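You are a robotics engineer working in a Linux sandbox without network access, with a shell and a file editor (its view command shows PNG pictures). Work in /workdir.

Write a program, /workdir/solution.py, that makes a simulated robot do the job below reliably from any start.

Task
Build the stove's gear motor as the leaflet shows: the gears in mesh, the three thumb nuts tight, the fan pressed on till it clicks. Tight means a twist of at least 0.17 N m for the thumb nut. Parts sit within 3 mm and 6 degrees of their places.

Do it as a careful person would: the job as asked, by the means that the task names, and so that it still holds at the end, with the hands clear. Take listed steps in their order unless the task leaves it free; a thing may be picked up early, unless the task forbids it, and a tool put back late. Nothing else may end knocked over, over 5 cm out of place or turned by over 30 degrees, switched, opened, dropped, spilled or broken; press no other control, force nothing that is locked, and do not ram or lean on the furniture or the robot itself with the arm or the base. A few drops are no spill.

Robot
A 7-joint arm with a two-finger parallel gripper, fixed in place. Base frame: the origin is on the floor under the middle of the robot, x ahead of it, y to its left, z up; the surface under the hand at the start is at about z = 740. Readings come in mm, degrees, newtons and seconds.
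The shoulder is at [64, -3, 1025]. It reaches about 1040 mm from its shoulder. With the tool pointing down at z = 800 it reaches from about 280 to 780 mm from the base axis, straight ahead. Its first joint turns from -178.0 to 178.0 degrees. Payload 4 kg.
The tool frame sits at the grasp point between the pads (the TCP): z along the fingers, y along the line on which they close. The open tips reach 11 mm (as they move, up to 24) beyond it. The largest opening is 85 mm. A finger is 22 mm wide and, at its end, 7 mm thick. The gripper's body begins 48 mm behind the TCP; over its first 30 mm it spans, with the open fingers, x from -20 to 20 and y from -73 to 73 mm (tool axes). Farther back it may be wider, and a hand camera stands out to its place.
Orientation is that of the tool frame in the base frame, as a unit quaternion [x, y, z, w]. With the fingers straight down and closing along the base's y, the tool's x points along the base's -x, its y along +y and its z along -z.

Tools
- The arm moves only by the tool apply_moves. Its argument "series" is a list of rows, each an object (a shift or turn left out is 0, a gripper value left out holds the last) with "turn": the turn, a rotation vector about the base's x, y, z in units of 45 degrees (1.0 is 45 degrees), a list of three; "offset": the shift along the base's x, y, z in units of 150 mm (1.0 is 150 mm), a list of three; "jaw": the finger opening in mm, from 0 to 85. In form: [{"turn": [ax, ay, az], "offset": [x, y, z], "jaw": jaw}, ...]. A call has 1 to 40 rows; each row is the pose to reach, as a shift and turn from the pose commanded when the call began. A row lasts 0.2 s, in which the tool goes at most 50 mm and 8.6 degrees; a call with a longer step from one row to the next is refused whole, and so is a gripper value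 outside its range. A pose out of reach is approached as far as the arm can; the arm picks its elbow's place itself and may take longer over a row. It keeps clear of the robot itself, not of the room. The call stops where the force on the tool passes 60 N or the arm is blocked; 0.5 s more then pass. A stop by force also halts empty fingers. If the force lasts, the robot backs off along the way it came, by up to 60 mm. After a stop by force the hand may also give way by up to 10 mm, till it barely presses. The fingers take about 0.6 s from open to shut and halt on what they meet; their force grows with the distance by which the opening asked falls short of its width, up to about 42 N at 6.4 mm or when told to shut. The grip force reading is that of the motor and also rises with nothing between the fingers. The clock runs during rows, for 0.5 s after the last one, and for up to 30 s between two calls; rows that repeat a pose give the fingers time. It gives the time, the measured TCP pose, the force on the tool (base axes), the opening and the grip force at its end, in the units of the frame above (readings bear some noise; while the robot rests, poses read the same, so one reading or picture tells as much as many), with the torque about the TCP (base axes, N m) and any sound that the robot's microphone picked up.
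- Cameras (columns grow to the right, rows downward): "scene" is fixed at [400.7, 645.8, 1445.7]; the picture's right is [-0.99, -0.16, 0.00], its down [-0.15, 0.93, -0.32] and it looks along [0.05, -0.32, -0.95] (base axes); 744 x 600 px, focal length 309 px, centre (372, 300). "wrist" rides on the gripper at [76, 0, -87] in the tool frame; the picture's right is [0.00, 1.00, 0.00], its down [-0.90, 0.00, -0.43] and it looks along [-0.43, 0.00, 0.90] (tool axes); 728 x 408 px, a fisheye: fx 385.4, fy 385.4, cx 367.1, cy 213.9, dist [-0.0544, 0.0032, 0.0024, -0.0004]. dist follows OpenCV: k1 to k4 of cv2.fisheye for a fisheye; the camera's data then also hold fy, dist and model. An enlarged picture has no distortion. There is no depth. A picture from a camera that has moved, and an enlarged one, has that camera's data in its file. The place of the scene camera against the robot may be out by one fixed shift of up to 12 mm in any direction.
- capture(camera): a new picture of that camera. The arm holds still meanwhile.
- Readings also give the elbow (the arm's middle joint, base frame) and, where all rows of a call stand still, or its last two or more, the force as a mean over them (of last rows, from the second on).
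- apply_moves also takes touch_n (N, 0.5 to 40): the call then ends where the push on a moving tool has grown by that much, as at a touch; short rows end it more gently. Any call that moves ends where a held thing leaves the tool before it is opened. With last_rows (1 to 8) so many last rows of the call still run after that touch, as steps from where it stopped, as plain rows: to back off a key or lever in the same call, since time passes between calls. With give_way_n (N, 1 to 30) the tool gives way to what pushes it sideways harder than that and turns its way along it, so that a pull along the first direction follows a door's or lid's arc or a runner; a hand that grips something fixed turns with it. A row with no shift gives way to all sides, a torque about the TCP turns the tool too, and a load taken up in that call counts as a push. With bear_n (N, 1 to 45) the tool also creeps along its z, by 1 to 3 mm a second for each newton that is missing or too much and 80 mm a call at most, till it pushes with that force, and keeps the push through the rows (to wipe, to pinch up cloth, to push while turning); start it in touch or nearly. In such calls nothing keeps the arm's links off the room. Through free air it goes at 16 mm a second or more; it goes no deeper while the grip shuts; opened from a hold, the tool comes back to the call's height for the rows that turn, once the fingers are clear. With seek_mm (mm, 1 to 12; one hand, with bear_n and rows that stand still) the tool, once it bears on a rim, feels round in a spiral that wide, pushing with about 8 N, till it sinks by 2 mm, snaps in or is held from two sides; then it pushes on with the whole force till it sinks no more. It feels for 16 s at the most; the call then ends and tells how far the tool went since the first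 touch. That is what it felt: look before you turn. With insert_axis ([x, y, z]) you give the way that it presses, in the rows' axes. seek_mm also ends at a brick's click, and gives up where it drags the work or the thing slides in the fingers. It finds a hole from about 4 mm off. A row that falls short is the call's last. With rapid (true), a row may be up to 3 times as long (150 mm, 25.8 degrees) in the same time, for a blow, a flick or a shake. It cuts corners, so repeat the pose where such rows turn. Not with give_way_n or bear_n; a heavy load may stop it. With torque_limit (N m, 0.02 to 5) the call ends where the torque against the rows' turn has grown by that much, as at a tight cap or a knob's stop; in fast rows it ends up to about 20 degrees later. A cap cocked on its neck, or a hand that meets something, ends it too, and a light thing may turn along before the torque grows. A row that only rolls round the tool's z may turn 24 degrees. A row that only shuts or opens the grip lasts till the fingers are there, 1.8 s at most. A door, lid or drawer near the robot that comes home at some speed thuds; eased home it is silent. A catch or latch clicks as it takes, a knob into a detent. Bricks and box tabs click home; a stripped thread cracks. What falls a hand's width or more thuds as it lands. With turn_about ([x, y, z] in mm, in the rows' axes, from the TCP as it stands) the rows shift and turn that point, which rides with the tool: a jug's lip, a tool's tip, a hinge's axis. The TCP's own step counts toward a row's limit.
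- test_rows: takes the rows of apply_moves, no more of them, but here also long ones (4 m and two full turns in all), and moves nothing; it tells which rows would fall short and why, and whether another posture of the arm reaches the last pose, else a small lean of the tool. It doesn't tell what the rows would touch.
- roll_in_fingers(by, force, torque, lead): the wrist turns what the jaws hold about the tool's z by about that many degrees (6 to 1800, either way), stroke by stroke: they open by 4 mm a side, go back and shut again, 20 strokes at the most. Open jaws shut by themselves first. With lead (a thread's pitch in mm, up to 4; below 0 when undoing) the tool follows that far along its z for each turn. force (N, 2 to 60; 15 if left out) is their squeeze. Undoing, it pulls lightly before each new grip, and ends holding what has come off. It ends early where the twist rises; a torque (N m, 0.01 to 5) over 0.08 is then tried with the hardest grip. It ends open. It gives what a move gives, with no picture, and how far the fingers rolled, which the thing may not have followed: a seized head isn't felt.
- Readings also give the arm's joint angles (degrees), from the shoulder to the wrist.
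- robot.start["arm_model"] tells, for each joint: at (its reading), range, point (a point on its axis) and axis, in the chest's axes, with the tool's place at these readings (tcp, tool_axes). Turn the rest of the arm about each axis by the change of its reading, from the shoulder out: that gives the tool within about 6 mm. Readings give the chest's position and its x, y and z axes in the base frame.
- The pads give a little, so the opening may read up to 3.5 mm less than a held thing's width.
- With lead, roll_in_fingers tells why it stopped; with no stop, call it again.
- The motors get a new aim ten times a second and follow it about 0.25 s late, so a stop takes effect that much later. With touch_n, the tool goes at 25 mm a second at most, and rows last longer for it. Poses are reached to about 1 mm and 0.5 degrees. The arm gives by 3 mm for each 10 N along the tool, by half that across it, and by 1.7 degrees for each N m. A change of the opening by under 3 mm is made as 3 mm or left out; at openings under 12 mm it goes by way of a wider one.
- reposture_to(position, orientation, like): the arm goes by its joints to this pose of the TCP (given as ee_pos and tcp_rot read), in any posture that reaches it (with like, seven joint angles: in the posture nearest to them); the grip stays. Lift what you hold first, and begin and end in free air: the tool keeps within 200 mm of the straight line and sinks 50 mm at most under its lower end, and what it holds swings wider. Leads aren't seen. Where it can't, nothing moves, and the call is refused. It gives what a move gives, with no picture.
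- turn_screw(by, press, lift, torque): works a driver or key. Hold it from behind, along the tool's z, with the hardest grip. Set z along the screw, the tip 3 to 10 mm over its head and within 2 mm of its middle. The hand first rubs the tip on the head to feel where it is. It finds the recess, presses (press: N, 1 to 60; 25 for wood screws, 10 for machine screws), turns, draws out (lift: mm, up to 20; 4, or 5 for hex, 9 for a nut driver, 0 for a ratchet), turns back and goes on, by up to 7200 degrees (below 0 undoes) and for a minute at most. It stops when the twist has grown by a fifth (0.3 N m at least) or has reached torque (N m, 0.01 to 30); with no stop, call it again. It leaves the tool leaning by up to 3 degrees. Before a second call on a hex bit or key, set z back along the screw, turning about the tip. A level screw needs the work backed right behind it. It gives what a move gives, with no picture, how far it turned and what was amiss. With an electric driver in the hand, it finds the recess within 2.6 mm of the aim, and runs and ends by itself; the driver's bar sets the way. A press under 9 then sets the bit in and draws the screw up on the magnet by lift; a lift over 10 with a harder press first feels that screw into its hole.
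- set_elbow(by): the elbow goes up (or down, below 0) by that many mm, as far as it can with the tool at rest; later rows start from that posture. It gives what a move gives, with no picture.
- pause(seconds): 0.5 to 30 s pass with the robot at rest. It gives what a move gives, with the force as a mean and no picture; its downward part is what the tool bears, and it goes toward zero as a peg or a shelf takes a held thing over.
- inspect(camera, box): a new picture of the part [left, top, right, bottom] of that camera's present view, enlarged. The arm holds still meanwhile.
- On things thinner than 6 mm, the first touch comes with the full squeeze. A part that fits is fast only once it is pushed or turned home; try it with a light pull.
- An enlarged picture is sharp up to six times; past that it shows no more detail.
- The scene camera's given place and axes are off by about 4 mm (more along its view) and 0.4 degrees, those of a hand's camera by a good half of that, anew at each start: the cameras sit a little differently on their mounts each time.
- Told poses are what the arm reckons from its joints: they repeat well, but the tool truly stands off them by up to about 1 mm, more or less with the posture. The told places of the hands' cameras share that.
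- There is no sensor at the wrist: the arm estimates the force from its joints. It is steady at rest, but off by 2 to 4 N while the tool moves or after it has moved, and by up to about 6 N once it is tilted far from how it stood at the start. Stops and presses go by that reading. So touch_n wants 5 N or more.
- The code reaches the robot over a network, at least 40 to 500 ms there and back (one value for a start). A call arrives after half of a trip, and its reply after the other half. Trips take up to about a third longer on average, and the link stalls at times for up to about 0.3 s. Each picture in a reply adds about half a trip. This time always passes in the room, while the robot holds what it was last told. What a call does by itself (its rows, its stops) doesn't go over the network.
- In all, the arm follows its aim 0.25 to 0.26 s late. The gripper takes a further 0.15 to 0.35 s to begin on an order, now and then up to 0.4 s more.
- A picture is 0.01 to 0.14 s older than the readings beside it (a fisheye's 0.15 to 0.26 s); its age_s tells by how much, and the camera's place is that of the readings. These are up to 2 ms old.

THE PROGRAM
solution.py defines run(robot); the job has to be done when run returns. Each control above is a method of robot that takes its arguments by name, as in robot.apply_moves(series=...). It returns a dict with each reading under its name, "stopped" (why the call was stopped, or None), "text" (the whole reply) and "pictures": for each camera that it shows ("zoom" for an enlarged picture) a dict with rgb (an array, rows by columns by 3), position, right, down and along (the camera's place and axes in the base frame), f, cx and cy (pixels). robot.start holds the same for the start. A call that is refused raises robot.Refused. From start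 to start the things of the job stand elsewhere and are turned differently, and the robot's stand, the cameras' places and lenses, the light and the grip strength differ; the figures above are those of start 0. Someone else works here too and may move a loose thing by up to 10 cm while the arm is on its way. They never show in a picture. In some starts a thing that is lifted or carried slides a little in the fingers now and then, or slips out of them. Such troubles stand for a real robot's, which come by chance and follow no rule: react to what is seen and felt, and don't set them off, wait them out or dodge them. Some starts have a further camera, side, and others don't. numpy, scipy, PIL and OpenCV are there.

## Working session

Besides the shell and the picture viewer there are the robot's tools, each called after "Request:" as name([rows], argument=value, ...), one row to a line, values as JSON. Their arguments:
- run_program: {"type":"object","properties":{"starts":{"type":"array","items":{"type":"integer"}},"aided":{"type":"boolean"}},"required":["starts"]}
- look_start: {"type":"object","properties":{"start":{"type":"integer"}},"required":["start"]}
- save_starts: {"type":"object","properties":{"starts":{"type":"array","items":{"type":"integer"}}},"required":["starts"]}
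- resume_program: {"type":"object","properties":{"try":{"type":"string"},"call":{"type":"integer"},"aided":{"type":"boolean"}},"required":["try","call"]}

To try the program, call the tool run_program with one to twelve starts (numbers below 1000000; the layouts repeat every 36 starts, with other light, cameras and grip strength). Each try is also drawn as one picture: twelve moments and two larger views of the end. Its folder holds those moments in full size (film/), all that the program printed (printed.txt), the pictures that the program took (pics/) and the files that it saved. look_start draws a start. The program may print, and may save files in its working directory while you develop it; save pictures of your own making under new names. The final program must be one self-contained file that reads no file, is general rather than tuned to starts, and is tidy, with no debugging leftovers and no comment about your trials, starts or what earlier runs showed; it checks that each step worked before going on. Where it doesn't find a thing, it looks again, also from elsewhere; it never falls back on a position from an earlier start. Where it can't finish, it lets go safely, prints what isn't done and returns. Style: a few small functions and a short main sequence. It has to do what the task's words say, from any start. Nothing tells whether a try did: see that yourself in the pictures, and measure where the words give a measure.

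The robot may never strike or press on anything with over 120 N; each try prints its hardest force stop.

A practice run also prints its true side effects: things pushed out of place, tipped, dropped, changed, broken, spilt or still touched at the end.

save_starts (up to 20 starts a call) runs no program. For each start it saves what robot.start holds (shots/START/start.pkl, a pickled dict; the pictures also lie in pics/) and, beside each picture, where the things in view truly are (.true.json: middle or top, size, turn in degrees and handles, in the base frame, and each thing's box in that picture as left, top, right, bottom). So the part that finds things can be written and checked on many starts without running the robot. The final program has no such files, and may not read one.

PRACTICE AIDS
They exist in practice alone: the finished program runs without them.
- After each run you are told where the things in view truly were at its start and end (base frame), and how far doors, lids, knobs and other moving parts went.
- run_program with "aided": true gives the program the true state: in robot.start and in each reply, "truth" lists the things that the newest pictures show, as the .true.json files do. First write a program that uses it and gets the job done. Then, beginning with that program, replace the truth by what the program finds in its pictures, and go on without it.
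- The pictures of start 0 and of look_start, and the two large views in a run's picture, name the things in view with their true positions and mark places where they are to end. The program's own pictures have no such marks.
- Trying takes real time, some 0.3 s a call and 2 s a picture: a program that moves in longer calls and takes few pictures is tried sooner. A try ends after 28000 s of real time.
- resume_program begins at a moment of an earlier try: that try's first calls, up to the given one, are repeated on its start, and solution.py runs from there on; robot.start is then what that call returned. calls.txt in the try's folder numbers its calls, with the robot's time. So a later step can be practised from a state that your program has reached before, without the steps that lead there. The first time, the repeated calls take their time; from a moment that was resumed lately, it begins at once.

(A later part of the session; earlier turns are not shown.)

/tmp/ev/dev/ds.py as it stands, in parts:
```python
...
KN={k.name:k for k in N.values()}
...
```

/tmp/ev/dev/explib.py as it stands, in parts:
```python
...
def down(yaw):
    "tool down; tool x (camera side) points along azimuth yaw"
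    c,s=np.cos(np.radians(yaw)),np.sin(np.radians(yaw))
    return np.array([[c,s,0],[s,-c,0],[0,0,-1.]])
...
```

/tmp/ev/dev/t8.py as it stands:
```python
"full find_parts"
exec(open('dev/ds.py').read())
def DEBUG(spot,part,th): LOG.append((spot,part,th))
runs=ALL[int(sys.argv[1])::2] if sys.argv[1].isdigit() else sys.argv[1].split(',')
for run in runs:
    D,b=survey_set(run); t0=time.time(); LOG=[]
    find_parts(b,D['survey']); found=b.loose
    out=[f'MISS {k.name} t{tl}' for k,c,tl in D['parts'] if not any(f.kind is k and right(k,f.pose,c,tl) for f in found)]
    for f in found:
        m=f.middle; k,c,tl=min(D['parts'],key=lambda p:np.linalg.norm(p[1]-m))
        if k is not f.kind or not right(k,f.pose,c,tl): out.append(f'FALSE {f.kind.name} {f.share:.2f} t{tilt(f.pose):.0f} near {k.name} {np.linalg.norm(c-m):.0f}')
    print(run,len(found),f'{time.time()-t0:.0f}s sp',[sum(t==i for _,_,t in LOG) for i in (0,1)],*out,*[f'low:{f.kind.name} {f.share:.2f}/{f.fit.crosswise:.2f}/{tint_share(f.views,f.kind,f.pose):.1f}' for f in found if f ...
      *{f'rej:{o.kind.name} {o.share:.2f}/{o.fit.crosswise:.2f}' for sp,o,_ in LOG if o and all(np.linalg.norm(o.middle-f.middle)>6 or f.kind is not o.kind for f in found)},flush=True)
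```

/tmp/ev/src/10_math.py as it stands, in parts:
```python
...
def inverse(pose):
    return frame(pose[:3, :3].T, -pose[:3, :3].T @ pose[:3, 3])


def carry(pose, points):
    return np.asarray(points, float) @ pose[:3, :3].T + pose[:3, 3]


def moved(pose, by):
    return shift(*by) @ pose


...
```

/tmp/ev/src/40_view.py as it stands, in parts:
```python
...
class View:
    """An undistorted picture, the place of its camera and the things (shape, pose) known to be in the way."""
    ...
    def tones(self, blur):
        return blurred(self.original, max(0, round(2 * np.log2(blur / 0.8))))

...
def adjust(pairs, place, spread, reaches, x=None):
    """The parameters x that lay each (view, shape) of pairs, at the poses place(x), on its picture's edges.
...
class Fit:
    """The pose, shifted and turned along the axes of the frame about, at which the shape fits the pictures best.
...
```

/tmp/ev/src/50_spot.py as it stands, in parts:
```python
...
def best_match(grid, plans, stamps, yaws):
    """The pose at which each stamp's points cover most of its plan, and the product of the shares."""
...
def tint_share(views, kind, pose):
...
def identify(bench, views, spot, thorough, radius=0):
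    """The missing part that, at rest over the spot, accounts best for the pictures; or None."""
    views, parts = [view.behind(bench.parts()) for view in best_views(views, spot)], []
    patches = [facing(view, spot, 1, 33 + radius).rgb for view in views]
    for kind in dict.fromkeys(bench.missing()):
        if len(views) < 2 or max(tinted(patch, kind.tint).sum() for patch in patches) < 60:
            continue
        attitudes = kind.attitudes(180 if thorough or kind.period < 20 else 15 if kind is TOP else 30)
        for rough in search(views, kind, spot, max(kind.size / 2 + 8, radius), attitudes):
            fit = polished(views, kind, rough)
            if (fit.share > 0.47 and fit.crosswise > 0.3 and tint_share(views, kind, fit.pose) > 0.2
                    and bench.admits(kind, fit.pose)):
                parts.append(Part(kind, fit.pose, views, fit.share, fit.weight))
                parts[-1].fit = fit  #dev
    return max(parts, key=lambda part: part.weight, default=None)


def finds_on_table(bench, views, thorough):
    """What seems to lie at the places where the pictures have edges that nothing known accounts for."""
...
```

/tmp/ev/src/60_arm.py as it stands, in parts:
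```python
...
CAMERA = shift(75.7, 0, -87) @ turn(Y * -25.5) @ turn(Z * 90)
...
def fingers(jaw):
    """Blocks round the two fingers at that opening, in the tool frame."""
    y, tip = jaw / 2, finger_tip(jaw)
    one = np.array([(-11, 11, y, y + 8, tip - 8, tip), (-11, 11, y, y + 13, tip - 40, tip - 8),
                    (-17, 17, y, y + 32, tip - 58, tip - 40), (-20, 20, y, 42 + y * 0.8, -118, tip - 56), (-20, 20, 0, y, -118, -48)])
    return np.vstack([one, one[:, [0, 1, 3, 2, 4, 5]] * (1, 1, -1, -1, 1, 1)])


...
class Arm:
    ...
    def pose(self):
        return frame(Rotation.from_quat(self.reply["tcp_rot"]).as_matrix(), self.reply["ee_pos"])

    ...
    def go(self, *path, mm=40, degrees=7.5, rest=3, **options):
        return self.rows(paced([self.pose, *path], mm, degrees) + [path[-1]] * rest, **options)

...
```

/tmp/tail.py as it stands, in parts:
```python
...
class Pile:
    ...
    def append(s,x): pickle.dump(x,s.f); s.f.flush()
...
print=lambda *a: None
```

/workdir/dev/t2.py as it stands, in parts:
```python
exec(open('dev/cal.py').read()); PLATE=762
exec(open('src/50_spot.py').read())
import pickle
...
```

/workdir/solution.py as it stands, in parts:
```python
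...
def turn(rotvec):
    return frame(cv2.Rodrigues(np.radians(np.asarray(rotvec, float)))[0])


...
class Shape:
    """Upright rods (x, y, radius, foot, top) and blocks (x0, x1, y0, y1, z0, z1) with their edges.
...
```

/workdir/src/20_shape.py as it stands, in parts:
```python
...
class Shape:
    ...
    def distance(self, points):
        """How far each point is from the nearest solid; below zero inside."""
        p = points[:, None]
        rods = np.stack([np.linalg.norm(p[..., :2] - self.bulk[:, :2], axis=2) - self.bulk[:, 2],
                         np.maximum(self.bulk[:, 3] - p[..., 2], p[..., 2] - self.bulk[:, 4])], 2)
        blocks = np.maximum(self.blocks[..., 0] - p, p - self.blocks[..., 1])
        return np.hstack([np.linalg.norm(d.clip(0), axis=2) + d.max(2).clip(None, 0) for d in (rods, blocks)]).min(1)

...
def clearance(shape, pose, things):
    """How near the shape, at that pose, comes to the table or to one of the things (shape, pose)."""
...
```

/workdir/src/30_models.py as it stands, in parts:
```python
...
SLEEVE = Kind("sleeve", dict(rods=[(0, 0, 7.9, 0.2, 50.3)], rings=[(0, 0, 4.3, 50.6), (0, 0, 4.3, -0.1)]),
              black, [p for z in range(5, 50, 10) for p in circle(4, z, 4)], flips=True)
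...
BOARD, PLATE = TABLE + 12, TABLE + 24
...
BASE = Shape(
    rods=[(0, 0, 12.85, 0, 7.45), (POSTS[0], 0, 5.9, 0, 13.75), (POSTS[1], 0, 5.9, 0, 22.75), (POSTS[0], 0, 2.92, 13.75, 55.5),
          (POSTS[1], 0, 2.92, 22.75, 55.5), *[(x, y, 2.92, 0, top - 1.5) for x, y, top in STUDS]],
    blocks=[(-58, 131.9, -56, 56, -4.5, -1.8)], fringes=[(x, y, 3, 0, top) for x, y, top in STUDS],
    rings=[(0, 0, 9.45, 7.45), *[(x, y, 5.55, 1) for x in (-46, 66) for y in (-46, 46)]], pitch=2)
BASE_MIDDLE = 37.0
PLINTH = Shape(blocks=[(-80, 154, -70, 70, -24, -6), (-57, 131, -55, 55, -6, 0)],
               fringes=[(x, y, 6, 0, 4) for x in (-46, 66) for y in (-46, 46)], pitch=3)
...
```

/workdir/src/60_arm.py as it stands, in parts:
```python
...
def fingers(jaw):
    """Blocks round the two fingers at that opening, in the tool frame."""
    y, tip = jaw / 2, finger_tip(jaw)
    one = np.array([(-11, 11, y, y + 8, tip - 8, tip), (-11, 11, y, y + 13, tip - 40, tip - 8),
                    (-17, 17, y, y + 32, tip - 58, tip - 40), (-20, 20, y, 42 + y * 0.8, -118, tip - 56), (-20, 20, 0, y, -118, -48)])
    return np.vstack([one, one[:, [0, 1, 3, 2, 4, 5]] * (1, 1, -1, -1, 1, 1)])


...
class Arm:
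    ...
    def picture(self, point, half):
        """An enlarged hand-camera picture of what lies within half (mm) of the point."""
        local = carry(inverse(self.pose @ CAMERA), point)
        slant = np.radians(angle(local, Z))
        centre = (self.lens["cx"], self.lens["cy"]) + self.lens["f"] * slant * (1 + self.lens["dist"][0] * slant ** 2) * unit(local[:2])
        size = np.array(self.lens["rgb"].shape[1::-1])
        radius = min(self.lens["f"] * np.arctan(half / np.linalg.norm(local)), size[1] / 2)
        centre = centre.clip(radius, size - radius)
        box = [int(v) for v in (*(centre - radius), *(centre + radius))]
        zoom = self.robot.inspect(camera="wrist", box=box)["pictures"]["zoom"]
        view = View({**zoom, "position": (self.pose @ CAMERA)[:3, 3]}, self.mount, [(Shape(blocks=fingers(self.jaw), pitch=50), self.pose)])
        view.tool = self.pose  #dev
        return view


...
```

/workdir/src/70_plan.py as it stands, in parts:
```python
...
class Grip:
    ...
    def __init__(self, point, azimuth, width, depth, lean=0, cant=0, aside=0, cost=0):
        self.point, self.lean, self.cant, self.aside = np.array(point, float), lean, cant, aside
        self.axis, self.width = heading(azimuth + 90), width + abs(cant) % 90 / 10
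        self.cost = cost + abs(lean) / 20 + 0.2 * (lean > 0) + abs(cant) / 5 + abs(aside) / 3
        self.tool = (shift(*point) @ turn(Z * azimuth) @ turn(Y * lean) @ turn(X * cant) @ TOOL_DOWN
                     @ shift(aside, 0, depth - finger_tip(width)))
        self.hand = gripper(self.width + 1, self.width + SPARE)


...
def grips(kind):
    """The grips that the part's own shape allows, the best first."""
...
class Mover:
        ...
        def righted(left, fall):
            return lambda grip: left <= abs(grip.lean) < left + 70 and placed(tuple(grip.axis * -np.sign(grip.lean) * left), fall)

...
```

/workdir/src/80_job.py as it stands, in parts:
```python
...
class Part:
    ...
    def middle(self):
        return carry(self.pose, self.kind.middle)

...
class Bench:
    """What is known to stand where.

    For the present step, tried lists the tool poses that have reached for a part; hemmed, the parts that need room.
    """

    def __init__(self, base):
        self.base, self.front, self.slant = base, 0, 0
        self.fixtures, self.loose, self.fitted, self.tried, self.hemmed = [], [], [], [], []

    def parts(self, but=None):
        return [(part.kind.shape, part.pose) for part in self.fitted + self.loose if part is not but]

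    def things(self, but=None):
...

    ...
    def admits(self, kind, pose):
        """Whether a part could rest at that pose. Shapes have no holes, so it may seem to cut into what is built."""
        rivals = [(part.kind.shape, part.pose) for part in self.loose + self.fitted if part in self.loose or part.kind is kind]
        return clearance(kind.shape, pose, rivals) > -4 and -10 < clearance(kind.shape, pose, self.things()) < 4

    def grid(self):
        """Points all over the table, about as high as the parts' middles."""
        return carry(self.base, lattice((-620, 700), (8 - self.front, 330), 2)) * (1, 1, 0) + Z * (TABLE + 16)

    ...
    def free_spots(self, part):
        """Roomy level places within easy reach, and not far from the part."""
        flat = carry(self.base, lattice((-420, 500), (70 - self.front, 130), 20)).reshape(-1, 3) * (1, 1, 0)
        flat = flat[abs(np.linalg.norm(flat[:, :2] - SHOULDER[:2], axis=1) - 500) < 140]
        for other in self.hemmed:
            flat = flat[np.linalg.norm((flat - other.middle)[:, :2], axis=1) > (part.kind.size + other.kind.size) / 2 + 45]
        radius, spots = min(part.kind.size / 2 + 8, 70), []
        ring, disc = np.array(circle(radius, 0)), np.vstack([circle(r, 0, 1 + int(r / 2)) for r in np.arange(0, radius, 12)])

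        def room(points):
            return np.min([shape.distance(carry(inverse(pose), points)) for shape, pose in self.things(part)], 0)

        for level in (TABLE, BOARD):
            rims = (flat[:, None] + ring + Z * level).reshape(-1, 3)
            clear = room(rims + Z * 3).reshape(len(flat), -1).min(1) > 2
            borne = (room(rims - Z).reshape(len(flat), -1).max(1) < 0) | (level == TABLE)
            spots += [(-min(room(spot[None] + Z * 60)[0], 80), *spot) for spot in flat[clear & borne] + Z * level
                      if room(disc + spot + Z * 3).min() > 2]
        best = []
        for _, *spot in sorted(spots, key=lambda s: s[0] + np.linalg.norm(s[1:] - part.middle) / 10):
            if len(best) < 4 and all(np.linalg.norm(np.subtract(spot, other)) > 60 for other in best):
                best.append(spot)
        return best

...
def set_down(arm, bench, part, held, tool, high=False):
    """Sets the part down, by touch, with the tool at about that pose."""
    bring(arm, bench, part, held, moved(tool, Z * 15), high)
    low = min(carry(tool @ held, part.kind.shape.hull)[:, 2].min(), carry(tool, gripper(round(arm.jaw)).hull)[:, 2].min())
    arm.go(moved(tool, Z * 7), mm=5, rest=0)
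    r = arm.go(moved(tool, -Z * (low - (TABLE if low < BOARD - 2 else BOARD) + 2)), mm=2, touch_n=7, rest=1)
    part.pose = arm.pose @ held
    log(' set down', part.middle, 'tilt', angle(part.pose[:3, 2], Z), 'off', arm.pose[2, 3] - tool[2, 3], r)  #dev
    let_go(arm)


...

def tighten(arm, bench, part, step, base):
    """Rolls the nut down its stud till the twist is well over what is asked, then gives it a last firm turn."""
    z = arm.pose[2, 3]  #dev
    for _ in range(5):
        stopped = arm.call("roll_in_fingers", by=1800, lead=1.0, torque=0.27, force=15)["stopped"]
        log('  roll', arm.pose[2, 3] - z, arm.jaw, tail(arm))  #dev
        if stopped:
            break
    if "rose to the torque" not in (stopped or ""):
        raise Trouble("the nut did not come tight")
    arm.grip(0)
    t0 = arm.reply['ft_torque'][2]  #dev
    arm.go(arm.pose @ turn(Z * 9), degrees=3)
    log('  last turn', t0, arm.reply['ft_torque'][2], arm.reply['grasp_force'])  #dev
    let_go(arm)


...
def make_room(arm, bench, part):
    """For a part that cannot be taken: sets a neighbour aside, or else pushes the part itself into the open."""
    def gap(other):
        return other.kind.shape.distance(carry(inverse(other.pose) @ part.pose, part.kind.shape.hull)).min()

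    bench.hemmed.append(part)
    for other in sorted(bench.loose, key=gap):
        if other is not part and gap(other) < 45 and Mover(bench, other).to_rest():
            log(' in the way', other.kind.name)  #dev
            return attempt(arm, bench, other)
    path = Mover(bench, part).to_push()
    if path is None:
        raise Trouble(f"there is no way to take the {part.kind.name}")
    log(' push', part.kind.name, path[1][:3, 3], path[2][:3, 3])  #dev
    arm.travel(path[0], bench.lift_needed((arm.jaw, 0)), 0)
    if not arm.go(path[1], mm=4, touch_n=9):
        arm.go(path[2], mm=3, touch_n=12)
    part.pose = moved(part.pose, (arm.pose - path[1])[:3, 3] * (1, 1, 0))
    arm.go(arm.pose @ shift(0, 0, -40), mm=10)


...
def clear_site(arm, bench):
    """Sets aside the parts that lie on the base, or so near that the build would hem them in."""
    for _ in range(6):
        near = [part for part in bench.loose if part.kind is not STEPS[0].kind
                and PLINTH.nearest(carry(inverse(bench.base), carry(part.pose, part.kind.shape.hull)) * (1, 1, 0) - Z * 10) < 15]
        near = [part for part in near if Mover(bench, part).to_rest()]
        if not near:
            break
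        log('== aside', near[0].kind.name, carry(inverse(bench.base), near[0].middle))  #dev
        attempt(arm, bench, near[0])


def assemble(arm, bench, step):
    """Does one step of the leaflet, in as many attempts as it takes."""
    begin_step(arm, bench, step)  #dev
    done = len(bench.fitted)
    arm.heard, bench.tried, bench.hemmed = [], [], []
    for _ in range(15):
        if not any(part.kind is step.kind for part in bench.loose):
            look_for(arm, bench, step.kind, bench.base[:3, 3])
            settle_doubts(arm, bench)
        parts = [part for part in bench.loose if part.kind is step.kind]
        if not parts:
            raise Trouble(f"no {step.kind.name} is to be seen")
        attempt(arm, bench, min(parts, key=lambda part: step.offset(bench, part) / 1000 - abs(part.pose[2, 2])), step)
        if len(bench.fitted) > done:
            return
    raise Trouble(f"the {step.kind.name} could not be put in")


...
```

```bash
cd /workdir; python - <<'E'
p='src/80_job.py'; s=open(p).read()
def rep(a,b):
    global s
    assert s.count(a)==1,(s.count(a),a); s=s.replace(a,b)
rep('''    For the present step, tried lists the tool poses that have reached for a part; hemmed, the parts that need room.
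''','''    For the present step, tried lists the tool poses that have reached for a part;
    shunned, the things (shape, pose, margin) beside which no part is to be set down.
''')
rep("self.tried, self.hemmed = [], [], [], [], []","self.tried, self.shunned = [], [], [], [], []")
rep('''        for other in self.hemmed:
            flat = flat[np.linalg.norm((flat - other.middle)[:, :2], axis=1) > (part.kind.size + other.kind.size) / 2 + 45]
''','''        for shape, pose, margin in self.shunned:
            flat = flat[shape.distance(carry(inverse(pose), flat + Z * BOARD)) > part.kind.size / 2 + margin]
''')
rep("    bench.hemmed.append(part)\n","    bench.shunned.append((part.kind.shape, part.pose, 45))\n")
rep("arm.heard, bench.tried, bench.hemmed = [], [], []","arm.heard, bench.tried, bench.shunned = [], [], []")
rep('''    """Sets aside the parts that lie on the base, or so near that the build would hem them in."""
''','''    """Sets aside the parts that lie on the base, or so near that the build would hem them in."""
    bench.shunned = [(PLINTH, bench.base, 15)]
''')
rep('''        return clearance(kind.shape, pose, rivals) > -4 and -10 < clearance(kind.shape, pose, self.things()) < 4
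''','''        inside = any(shape.distance(carry(inverse(place) @ pose, [kind.middle]))[0] < -3 for shape, place in rivals)
        return not inside and clearance(kind.shape, pose, rivals) > -4 and -10 < clearance(kind.shape, pose, self.things()) < 4
''')
rep("    r = arm.go(moved(tool, -Z * (low","    arm.go(moved(tool, -Z * (low")
rep("arm.pose[2, 3] - tool[2, 3], r)  #dev","arm.pose[2, 3] - tool[2, 3], arm.reply['stopped'])  #dev")
rep("def tighten(arm, bench, part, step, base):","def tighten(arm, *_):")
open(p,'w').write(s)
p='src/50_spot.py'; s=open(p).read()
rep('''            if (fit.share > 0.47 and fit.crosswise > 0.3 and tint_share(views, kind, fit.pose) > 0.2
''','''            # Any dark straight edge looks somewhat like a lying sleeve.
            least_share = 0.6 if kind is SLEEVE and abs(fit.pose[2, 2]) < 0.8 else 0.47
            if (fit.share > least_share and fit.crosswise > 0.3 and tint_share(views, kind, fit.pose) > 0.2
''')
open(p,'w').write(s)
E
cat > dev/t44.py <<'E'
exec(open('dev/ds.py').read())
for k in KN.values(): print(k.name, k.shape.distance(k.middle[None]).round(1), round(k.size))
E
python dev/t44.py; timeout 500 python dev/t8.py 031_start82,031_start52 | tail
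```

```text
bush [-0.4] 27
output gear [-6.] 81
brass gear [-2.] 59
nylon gear [-1.4] 55
sleeve [-7.9] 53
top plate [2.6] 216
rotor [-5.1] 81
coil [-5.4] 90
bridge [7.6] 113
nut [-2.2] 29
fan [-0.6] 51
031_start82 15 381s sp [41, 9] low:nylon gear 0.58/0.57/1.0
```

```bash
cd /workdir; ps aux --sort=-%cpu | head -5 | cut -c1-150; python - <<'E'
p='src/80_job.py'; s=open(p).read()
a=s.index("        rivals = [(part.kind.shape"); b=s.index("    def grid(self)")
s=s[:a]+'''        rivals = [part for part in self.loose + self.fitted if part in self.loose or part.kind is kind]
        return (all(np.linalg.norm(part.middle - carry(pose, kind.middle)) > 9 for part in rivals)
                and clearance(kind.shape, pose, [(part.kind.shape, part.pose) for part in rivals]) > -4
                and -10 < clearance(kind.shape, pose, self.things()) < 4)

'''+s[b:]
open(p,'w').write(s)
E
cat dev/t8.py; timeout 500 python dev/t8.py 031_start82 | tail
```

```text
USER       PID %CPU %MEM    VSZ   RSS TTY      STAT START   TIME COMMAND
root         1  0.3  0.3  66876 14304 ?        S<Ll Dec29   4:18 /process_api --firecracker-init --addr 0.0.0.0:2024 --max-ws-buffer-size 32768 --bloc
root        51  0.3  0.0      0     0 ?        S    Dec29   3:50 [kswapd0]
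root     10517  0.3  0.0      0     0 ?        I    08:49   0:21 [kdamond.0]
"full find_parts"
exec(open('dev/ds.py').read())
def DEBUG(spot,part,th): LOG.append((spot,part,th))
runs=ALL[int(sys.argv[1])::2] if sys.argv[1].isdigit() else sys.argv[1].split(',')
for run in runs:
    D,b=survey_set(run); t0=time.time(); LOG=[]
    find_parts(b,D['survey']); found=b.loose
    out=[f'MISS {k.name} t{tl}' for k,c,tl in D['parts'] if not any(f.kind is k and right(k,f.pose,c,tl) for f in found)]
    for f in found:
        m=f.middle; k,c,tl=min(D['parts'],key=lambda p:np.linalg.norm(p[1]-m))
        if k is not f.kind or not right(k,f.pose,c,tl): out.append(f'FALSE {f.kind.name} {f.share:.2f} t{tilt(f.pose):.0f} near {k.name} {np.linalg.norm(c-m):.0f}')
    print(run,len(found),f'{time.time()-t0:.0f}s sp',[sum(t==i for _,_,t in LOG) for i in (0,1)],*out,*[f'low:{f.kind.name} {f.share:.2f}/{f.fit.crosswise:.2f}/{tint_share(f.views,f.kind,f.pose):.1f}' for f in found if f.share<.6 or f.fit.crosswise<.5 or tint_share(f.views,f.kind,f.pose)<.45],
      *{f'rej:{o.kind.name} {o.share:.2f}/{o.fit.crosswise:.2f}' for sp,o,_ in LOG if o and all(np.linalg.norm(o.middle-f.middle)>6 or f.kind is not o.kind for f in found)},flush=True)
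031_start82 15 443s sp [41, 9] low:nylon gear 0.58/0.57/1.0
```

```bash
cd /workdir; grep -n "rivals" src/80_job.py; (time timeout 280 python dev/t8.py 020_start65) 2>&1 | tail -5; uptime; free -m
```

```text
46:        rivals = [part for part in self.loose + self.fitted if part in self.loose or part.kind is kind]
47:        return (all(np.linalg.norm(part.middle - carry(pose, kind.middle)) > 9 for part in rivals)
48:                and clearance(kind.shape, pose, [(part.kind.shape, part.pose) for part in rivals]) > -4
020_start65 15 119s sp [45, 0] low:output gear 0.60/0.51/0.6

real	2m0.369s
user	1m52.923s
sys	0m0.518s
 10:47:01 up 18:28,  0 users,  load average: 0.88, 0.49, 0.52
               total        used        free      shared  buff/cache   available
Mem:            3984         354        3543          13         328        3630
Swap:              0           0           0
```

```bash
cd /workdir; python - <<'E'
p='src/10_math.py'; s=open(p).read()
if not s.startswith('"""'):
    s='''"""Builds the stove's gear motor.

The hand camera surveys the table, and edge models of the parts are fitted to its pictures. In the leaflet's order,
each part is then taken (and stood up first, if need be), sighted in the fingers, lowered onto its seat by touch,
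pressed home or tightened, and looked at again. A part that slips or has been moved is looked for afresh.
"""
'''+s
open(p,'w').write(s)
E
cat > dev/final.sh <<'E'
cat src/[1-9]*.py | grep -v '#dev$' > solution.py
python - <<'P'
import ast,builtins,re,symtable
src=open('solution.py').read(); tree=ast.parse(src)
top=symtable.symtable(src,'s','exec'); defined={s.get_name() for s in top.get_symbols() if s.is_assigned() or s.is_imported() or s.is_namespace()}
used=set()
def walk(t):
    for s in t.get_symbols():
        if s.is_referenced() and (s.is_global() or t is top): used.add(s.get_name())
        if t.get_type()=='function' and s.is_local() and not s.is_referenced() and s.get_name() not in ('_','.0','self') and not any(s.get_name() in [x.get_name() for x in c.get_symbols()] for c in t.get_children()): print('unused local',t.get_name(),s.get_name())
    for c in t.get_children(): walk(c)
walk(top)
print('undefined',sorted(used-defined-set(dir(builtins)))); print('unused',sorted(defined-used))
attrs={n.attr for n in ast.walk(tree) if isinstance(n,ast.Attribute) and isinstance(n.ctx,ast.Load)}
print('unused attrs',sorted({n.attr for n in ast.walk(tree) if isinstance(n,ast.Attribute) and isinstance(n.ctx,ast.Store)}-attrs), [m.name for c in tree.body if isinstance(c,ast.ClassDef) for m in c.body if isinstance(m,ast.FunctionDef) and m.name not in attrs and m.name[0]!='_'])
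print('lines',src.count('\n'),'long',[(i+1,len(l)) for i,l in enumerate(src.split('\n')) if len(l)>135], re.findall(r'truth|pickle|open\(|#dev',src))
P
E
sh dev/final.sh
```

```text
unused local circle radius
unused local circle z
unused local black g
unused local blue g
unused local edge_layers direction
unused local edge_layers clear
unused local spot_base smooth
unused local base_as_seen yaws
unused local paced mm
unused local paced degrees
unused local rows jaw
unused local rows now
unused local travel lift_needed
unused local grips ways
unused local turnings flips
unused local to_rest righted
unused local placed fall
unused local placed standing
unused local slides free
unused local parts but
unused local free_spots disc
unused local room points
unused local lambda pose
unused local find_base middle
unused local find_base azimuth
unused local survey arm
unused local survey aslant
unused local look_round arm
unused local look_round distance
unused local look_round spot
unused local refit bench
unused local lambda x
unused local seen_on_seat bench
unused local seen_on_seat seat
unused local seen_on_seat yaws
undefined []
unused ['_', 'run']
unused attrs ['point'] []
lines 1580 long [(302, 139), (631, 137), (653, 146), (736, 136), (894, 136), (900, 140), (1036, 137), (1060, 140), (1308, 144), (1452, 137)] []
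```

```bash
cd /workdir; awk 'length>132 {print FILENAME":"FNR": "$0}' src/*.py | grep -v '#dev$'
```

```text
src/30_models.py:117: FAN = Kind("fan", dict(rods=[(0, 0, 8, 10.5, 18.6)], cores=[(0, 0, 7, 0, 10.5)], rings=[(0, 0, 7, 19.8)], fringes=[(0, 0, 23.3, 0.5, 7.3)],
src/30_models.py:150:     TOP: [((66, 0, 3.7), [0, 180], 34, (6.7, 3.7, 2, 0)), *[((109.4, y, 3.7), [90, 270], 40.6, (6.7, 3.7, 2, 0)) for y in (-42, 42)]],
src/40_view.py:192:         patches.append((patch, sliding_window_view(layers, (2 * slide, 2 * slide), (1, 2)), cells[..., 1] * 2 * slide + cells[..., 0]))
src/50_spot.py:64:     x = adjust([(view, BASE) for view in views], place, spread, (1.5, 1.5, 1, 1, 0.7, 0.5, 0.5), np.r_[np.zeros(12), np.ravel(plays)])
src/50_spot.py:76:         power = sum((cv2.Sobel(view.tones(0.35 * scale), -1, *order) * 0.11 * max(scale, 2.3)) ** 2 for order in ((1, 0), (0, 1))).sum(2)
src/50_spot.py:98:     _, foot = best_match(grid, [busy, 1 - busy], [print_area, np.vstack([before.reshape(-1, 3), *[beside[abs(beside[..., 0]) > 222]] * 5])], yaws)
src/50_spot.py:183:     rounds = [(finds_on_table(bench, views, False), SURE), (finds_on_table(bench, views, True), 0), (finds_on_base(bench, views), SURE)]
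src/60_arm.py:18:                     (-17, 17, y, y + 32, tip - 58, tip - 40), (-20, 20, y, 42 + y * 0.8, -118, tip - 56), (-20, 20, 0, y, -118, -48)])
src/60_arm.py:152:         centre = (self.lens["cx"], self.lens["cy"]) + self.lens["f"] * slant * (1 + self.lens["dist"][0] * slant ** 2) * unit(local[:2])
src/60_arm.py:158:         view = View({**zoom, "position": (self.pose @ CAMERA)[:3, 3]}, self.mount, [(Shape(blocks=fingers(self.jaw), pitch=50), self.pose)])
src/70_plan.py:128:         ways = [righted(*way) for way in sorted(itertools.product(tilts, (0, 3, 7)), key=lambda way: way[0] + 4 * way[1])] + [as_it_lies]
src/70_plan.py:152:             tool = moved(tool, offset + way * ((hull @ way).min() - (tips @ way).max() - 3) + Z * (hull[:, 2].min() - tips[:, 2].min() + 3))
src/80_job.py:141:     spots = [carry(bench.base, (BASE_MIDDLE + x * way, y, -12)) for y, way in ((-135, 1), (100, -1)) for x in (-400, -135, 135, 400)]
src/80_job.py:252:     slid = max((Fit([view], kind.shape, moved(pads @ turn(Y * swung) @ inverse(pads) @ tool @ held, -Z * sunk), pads, (2, 1.5, 2, 0.7, 3, spin))
src/80_job.py:409:     fits = [Fit(views, kind.shape, moved(seat, Z * up) @ turn(Z * yaw), seat, (0.25, 0.25, 3, 0.3, 0.3, 5 if kind.period < 180 else 0.3))
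```

```bash
cd /workdir; python - <<'E'
def edit(p,*pairs):
    s=open(p).read()
    for a,b in pairs:
        assert s.count(a)==1,(p,s.count(a),a); s=s.replace(a,b)
    open(p,'w').write(s)
edit('src/30_models.py',
 ('rings=[(0, 0, 7, 19.8)], fringes=[(0, 0, 23.3, 0.5, 7.3)],\n','\n                       rings=[(0, 0, 7, 19.8)], fringes=[(0, 0, 23.3, 0.5, 7.3)],\n'),
 ('cores=[(0, 0, 7, 0, 10.5)], \n','cores=[(0, 0, 7, 0, 10.5)],\n'),
 ('34, (6.7, 3.7, 2, 0)), *[((109.4','34, (6.7, 3.7, 2, 0)),\n          *[((109.4'))
edit('src/40_view.py',
 ('        patches.append((patch, sliding_window_view(layers, (2 * slide, 2 * slide), (1, 2)), cells[..., 1] * 2 * slide + cells[..., 0]))',
  '        windows = sliding_window_view(layers, (2 * slide, 2 * slide), (1, 2))\n        patches.append((patch, windows, cells[..., 1] * 2 * slide + cells[..., 0]))'))
edit('src/50_spot.py',
 ('    x = adjust([(view, BASE) for view in views], place, spread, (1.5, 1.5, 1, 1, 0.7, 0.5, 0.5), np.r_[np.zeros(12), np.ravel(plays)])',
  '    guess = np.r_[np.zeros(12), np.ravel(plays)]\n    x = adjust([(view, BASE) for view in views], place, spread, (1.5, 1.5, 1, 1, 0.7, 0.5, 0.5), guess)'),
 ('        power = sum((cv2.Sobel(view.tones(0.35 * scale), -1, *order) * 0.11 * max(scale, 2.3)) ** 2 for order in ((1, 0), (0, 1))).sum(2)',
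  '        slopes = [cv2.Sobel(view.tones(0.35 * scale), -1, *order) * 0.11 * max(scale, 2.3) for order in ((1, 0), (0, 1))]\n        power = (slopes[0] ** 2 + slopes[1] ** 2).sum(2)'),
 ('    _, foot = best_match(grid, [busy, 1 - busy], [print_area, np.vstack([before.reshape(-1, 3), *[beside[abs(beside[..., 0]) > 222]] * 5])], yaws)',
  '    blank = np.vstack([before.reshape(-1, 3), *[beside[abs(beside[..., 0]) > 222]] * 5])\n    _, foot = best_match(grid, [busy, 1 - busy], [print_area, blank], yaws)'),
 ('(finds_on_table(bench, views, True), 0), (finds_on_base','(finds_on_table(bench, views, True), 0),\n              (finds_on_base'))
edit('src/60_arm.py',
 ('''(-11, 11, y, y + 13, tip - 40, tip - 8),
                    (-17, 17, y, y + 32, tip - 58, tip - 40), (-20, 20, y,''','''(-11, 11, y, y + 13, tip - 40, tip - 8), (-17, 17, y, y + 32, tip - 58, tip - 40),
                    (-20, 20, y,'''),
 ('''        local = carry(inverse(self.pose @ CAMERA), point)
''','''        lens, local = self.lens, carry(inverse(self.pose @ CAMERA), point)
'''),
 ('(self.lens["cx"], self.lens["cy"]) + self.lens["f"] * slant * (1 + self.lens["dist"][0]','(lens["cx"], lens["cy"]) + lens["f"] * slant * (1 + lens["dist"][0]'),
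 ('np.array(self.lens["rgb"]','np.array(lens["rgb"]'),('min(self.lens["f"]','min(lens["f"]'),
 ('        view = View({**zoom, "position": (self.pose @ CAMERA)[:3, 3]}, self.mount, [(Shape(blocks=fingers(self.jaw), pitch=50), self.pose)])\n        view.tool = self.pose  #dev\n        return view',
  '        in_the_way = [(Shape(blocks=fingers(self.jaw), pitch=50), self.pose)]\n        view = View({**zoom, "position": (self.pose @ CAMERA)[:3, 3]}, self.mount, in_the_way); view.tool = self.pose; return view  #dev\n        return View({**zoom, "position": (self.pose @ CAMERA)[:3, 3]}, self.mount, in_the_way)'))
edit('src/70_plan.py',
 ('        ways = [righted(*way) for way in sorted(itertools.product(tilts, (0, 3, 7)), key=lambda way: way[0] + 4 * way[1])] + [as_it_lies]',
  '        landings = sorted(itertools.product(tilts, (0, 3, 7)), key=lambda landing: landing[0] + 4 * landing[1])\n        ways = [righted(*landing) for landing in landings] + [as_it_lies]'),
 ('            tool = moved(tool, offset + way * ((hull @ way).min() - (tips @ way).max() - 3) + Z * (hull[:, 2].min() - tips[:, 2].min() + 3))',
  '            behind, above = (hull @ way).min() - (tips @ way).max() - 3, hull[:, 2].min() - tips[:, 2].min() + 3\n            tool = moved(tool, offset + way * behind + Z * above)'),
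 ('        self.point, self.lean, self.cant, self.aside = np.array(point, float), lean, cant, aside\n','        self.point = np.array(point, float)  #dev\n        self.lean, self.cant, self.aside = lean, cant, aside\n'))
edit('src/80_job.py',
 ('(BASE_MIDDLE + x * way, y, -12)) for y, way','(BASE_MIDDLE + x * way, y, -12))\n             for y, way'),
 ('''    slid = max((Fit([view], kind.shape, moved(pads @ turn(Y * swung) @ inverse(pads) @ tool @ held, -Z * sunk), pads, (2, 1.5, 2, 0.7, 3, spin))
                for sunk in (0, 2.5, 5) for swung in (0, -4, 4)), key=lambda fit: fit.share)
''','''    slips = [moved(pads @ turn(Y * swung) @ inverse(pads) @ tool @ held, -Z * sunk) for sunk in (0, 2.5, 5) for swung in (0, -4, 4)]
    slid = max((Fit([view], kind.shape, pose, pads, (2, 1.5, 2, 0.7, 3, spin)) for pose in slips), key=lambda fit: fit.share)
'''),
 ('''    fits = [Fit(views, kind.shape, moved(seat, Z * up) @ turn(Z * yaw), seat, (0.25, 0.25, 3, 0.3, 0.3, 5 if kind.period < 180 else 0.3))
''','''    spread = 0.25, 0.25, 3, 0.3, 0.3, 5 if kind.period < 180 else 0.3
    fits = [Fit(views, kind.shape, moved(seat, Z * up) @ turn(Z * yaw), seat, spread)
'''))
E
sh dev/final.sh | grep -v "unused local"; python -c "
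import importlib.util,sys
sp=importlib.util.spec_from_file_location('s','solution.py'); m=importlib.util.module_from_spec(sp); sp.loader.exec_module(m); print('ok',len(m.grips(m.NUT)))"; rm -rf __pycache__; cp solution.py dev/final_v1.py
```

```text
undefined []
unused ['_', 'run']
unused attrs [] []
lines 1591 long [(767, 137)] []
ok 436
```

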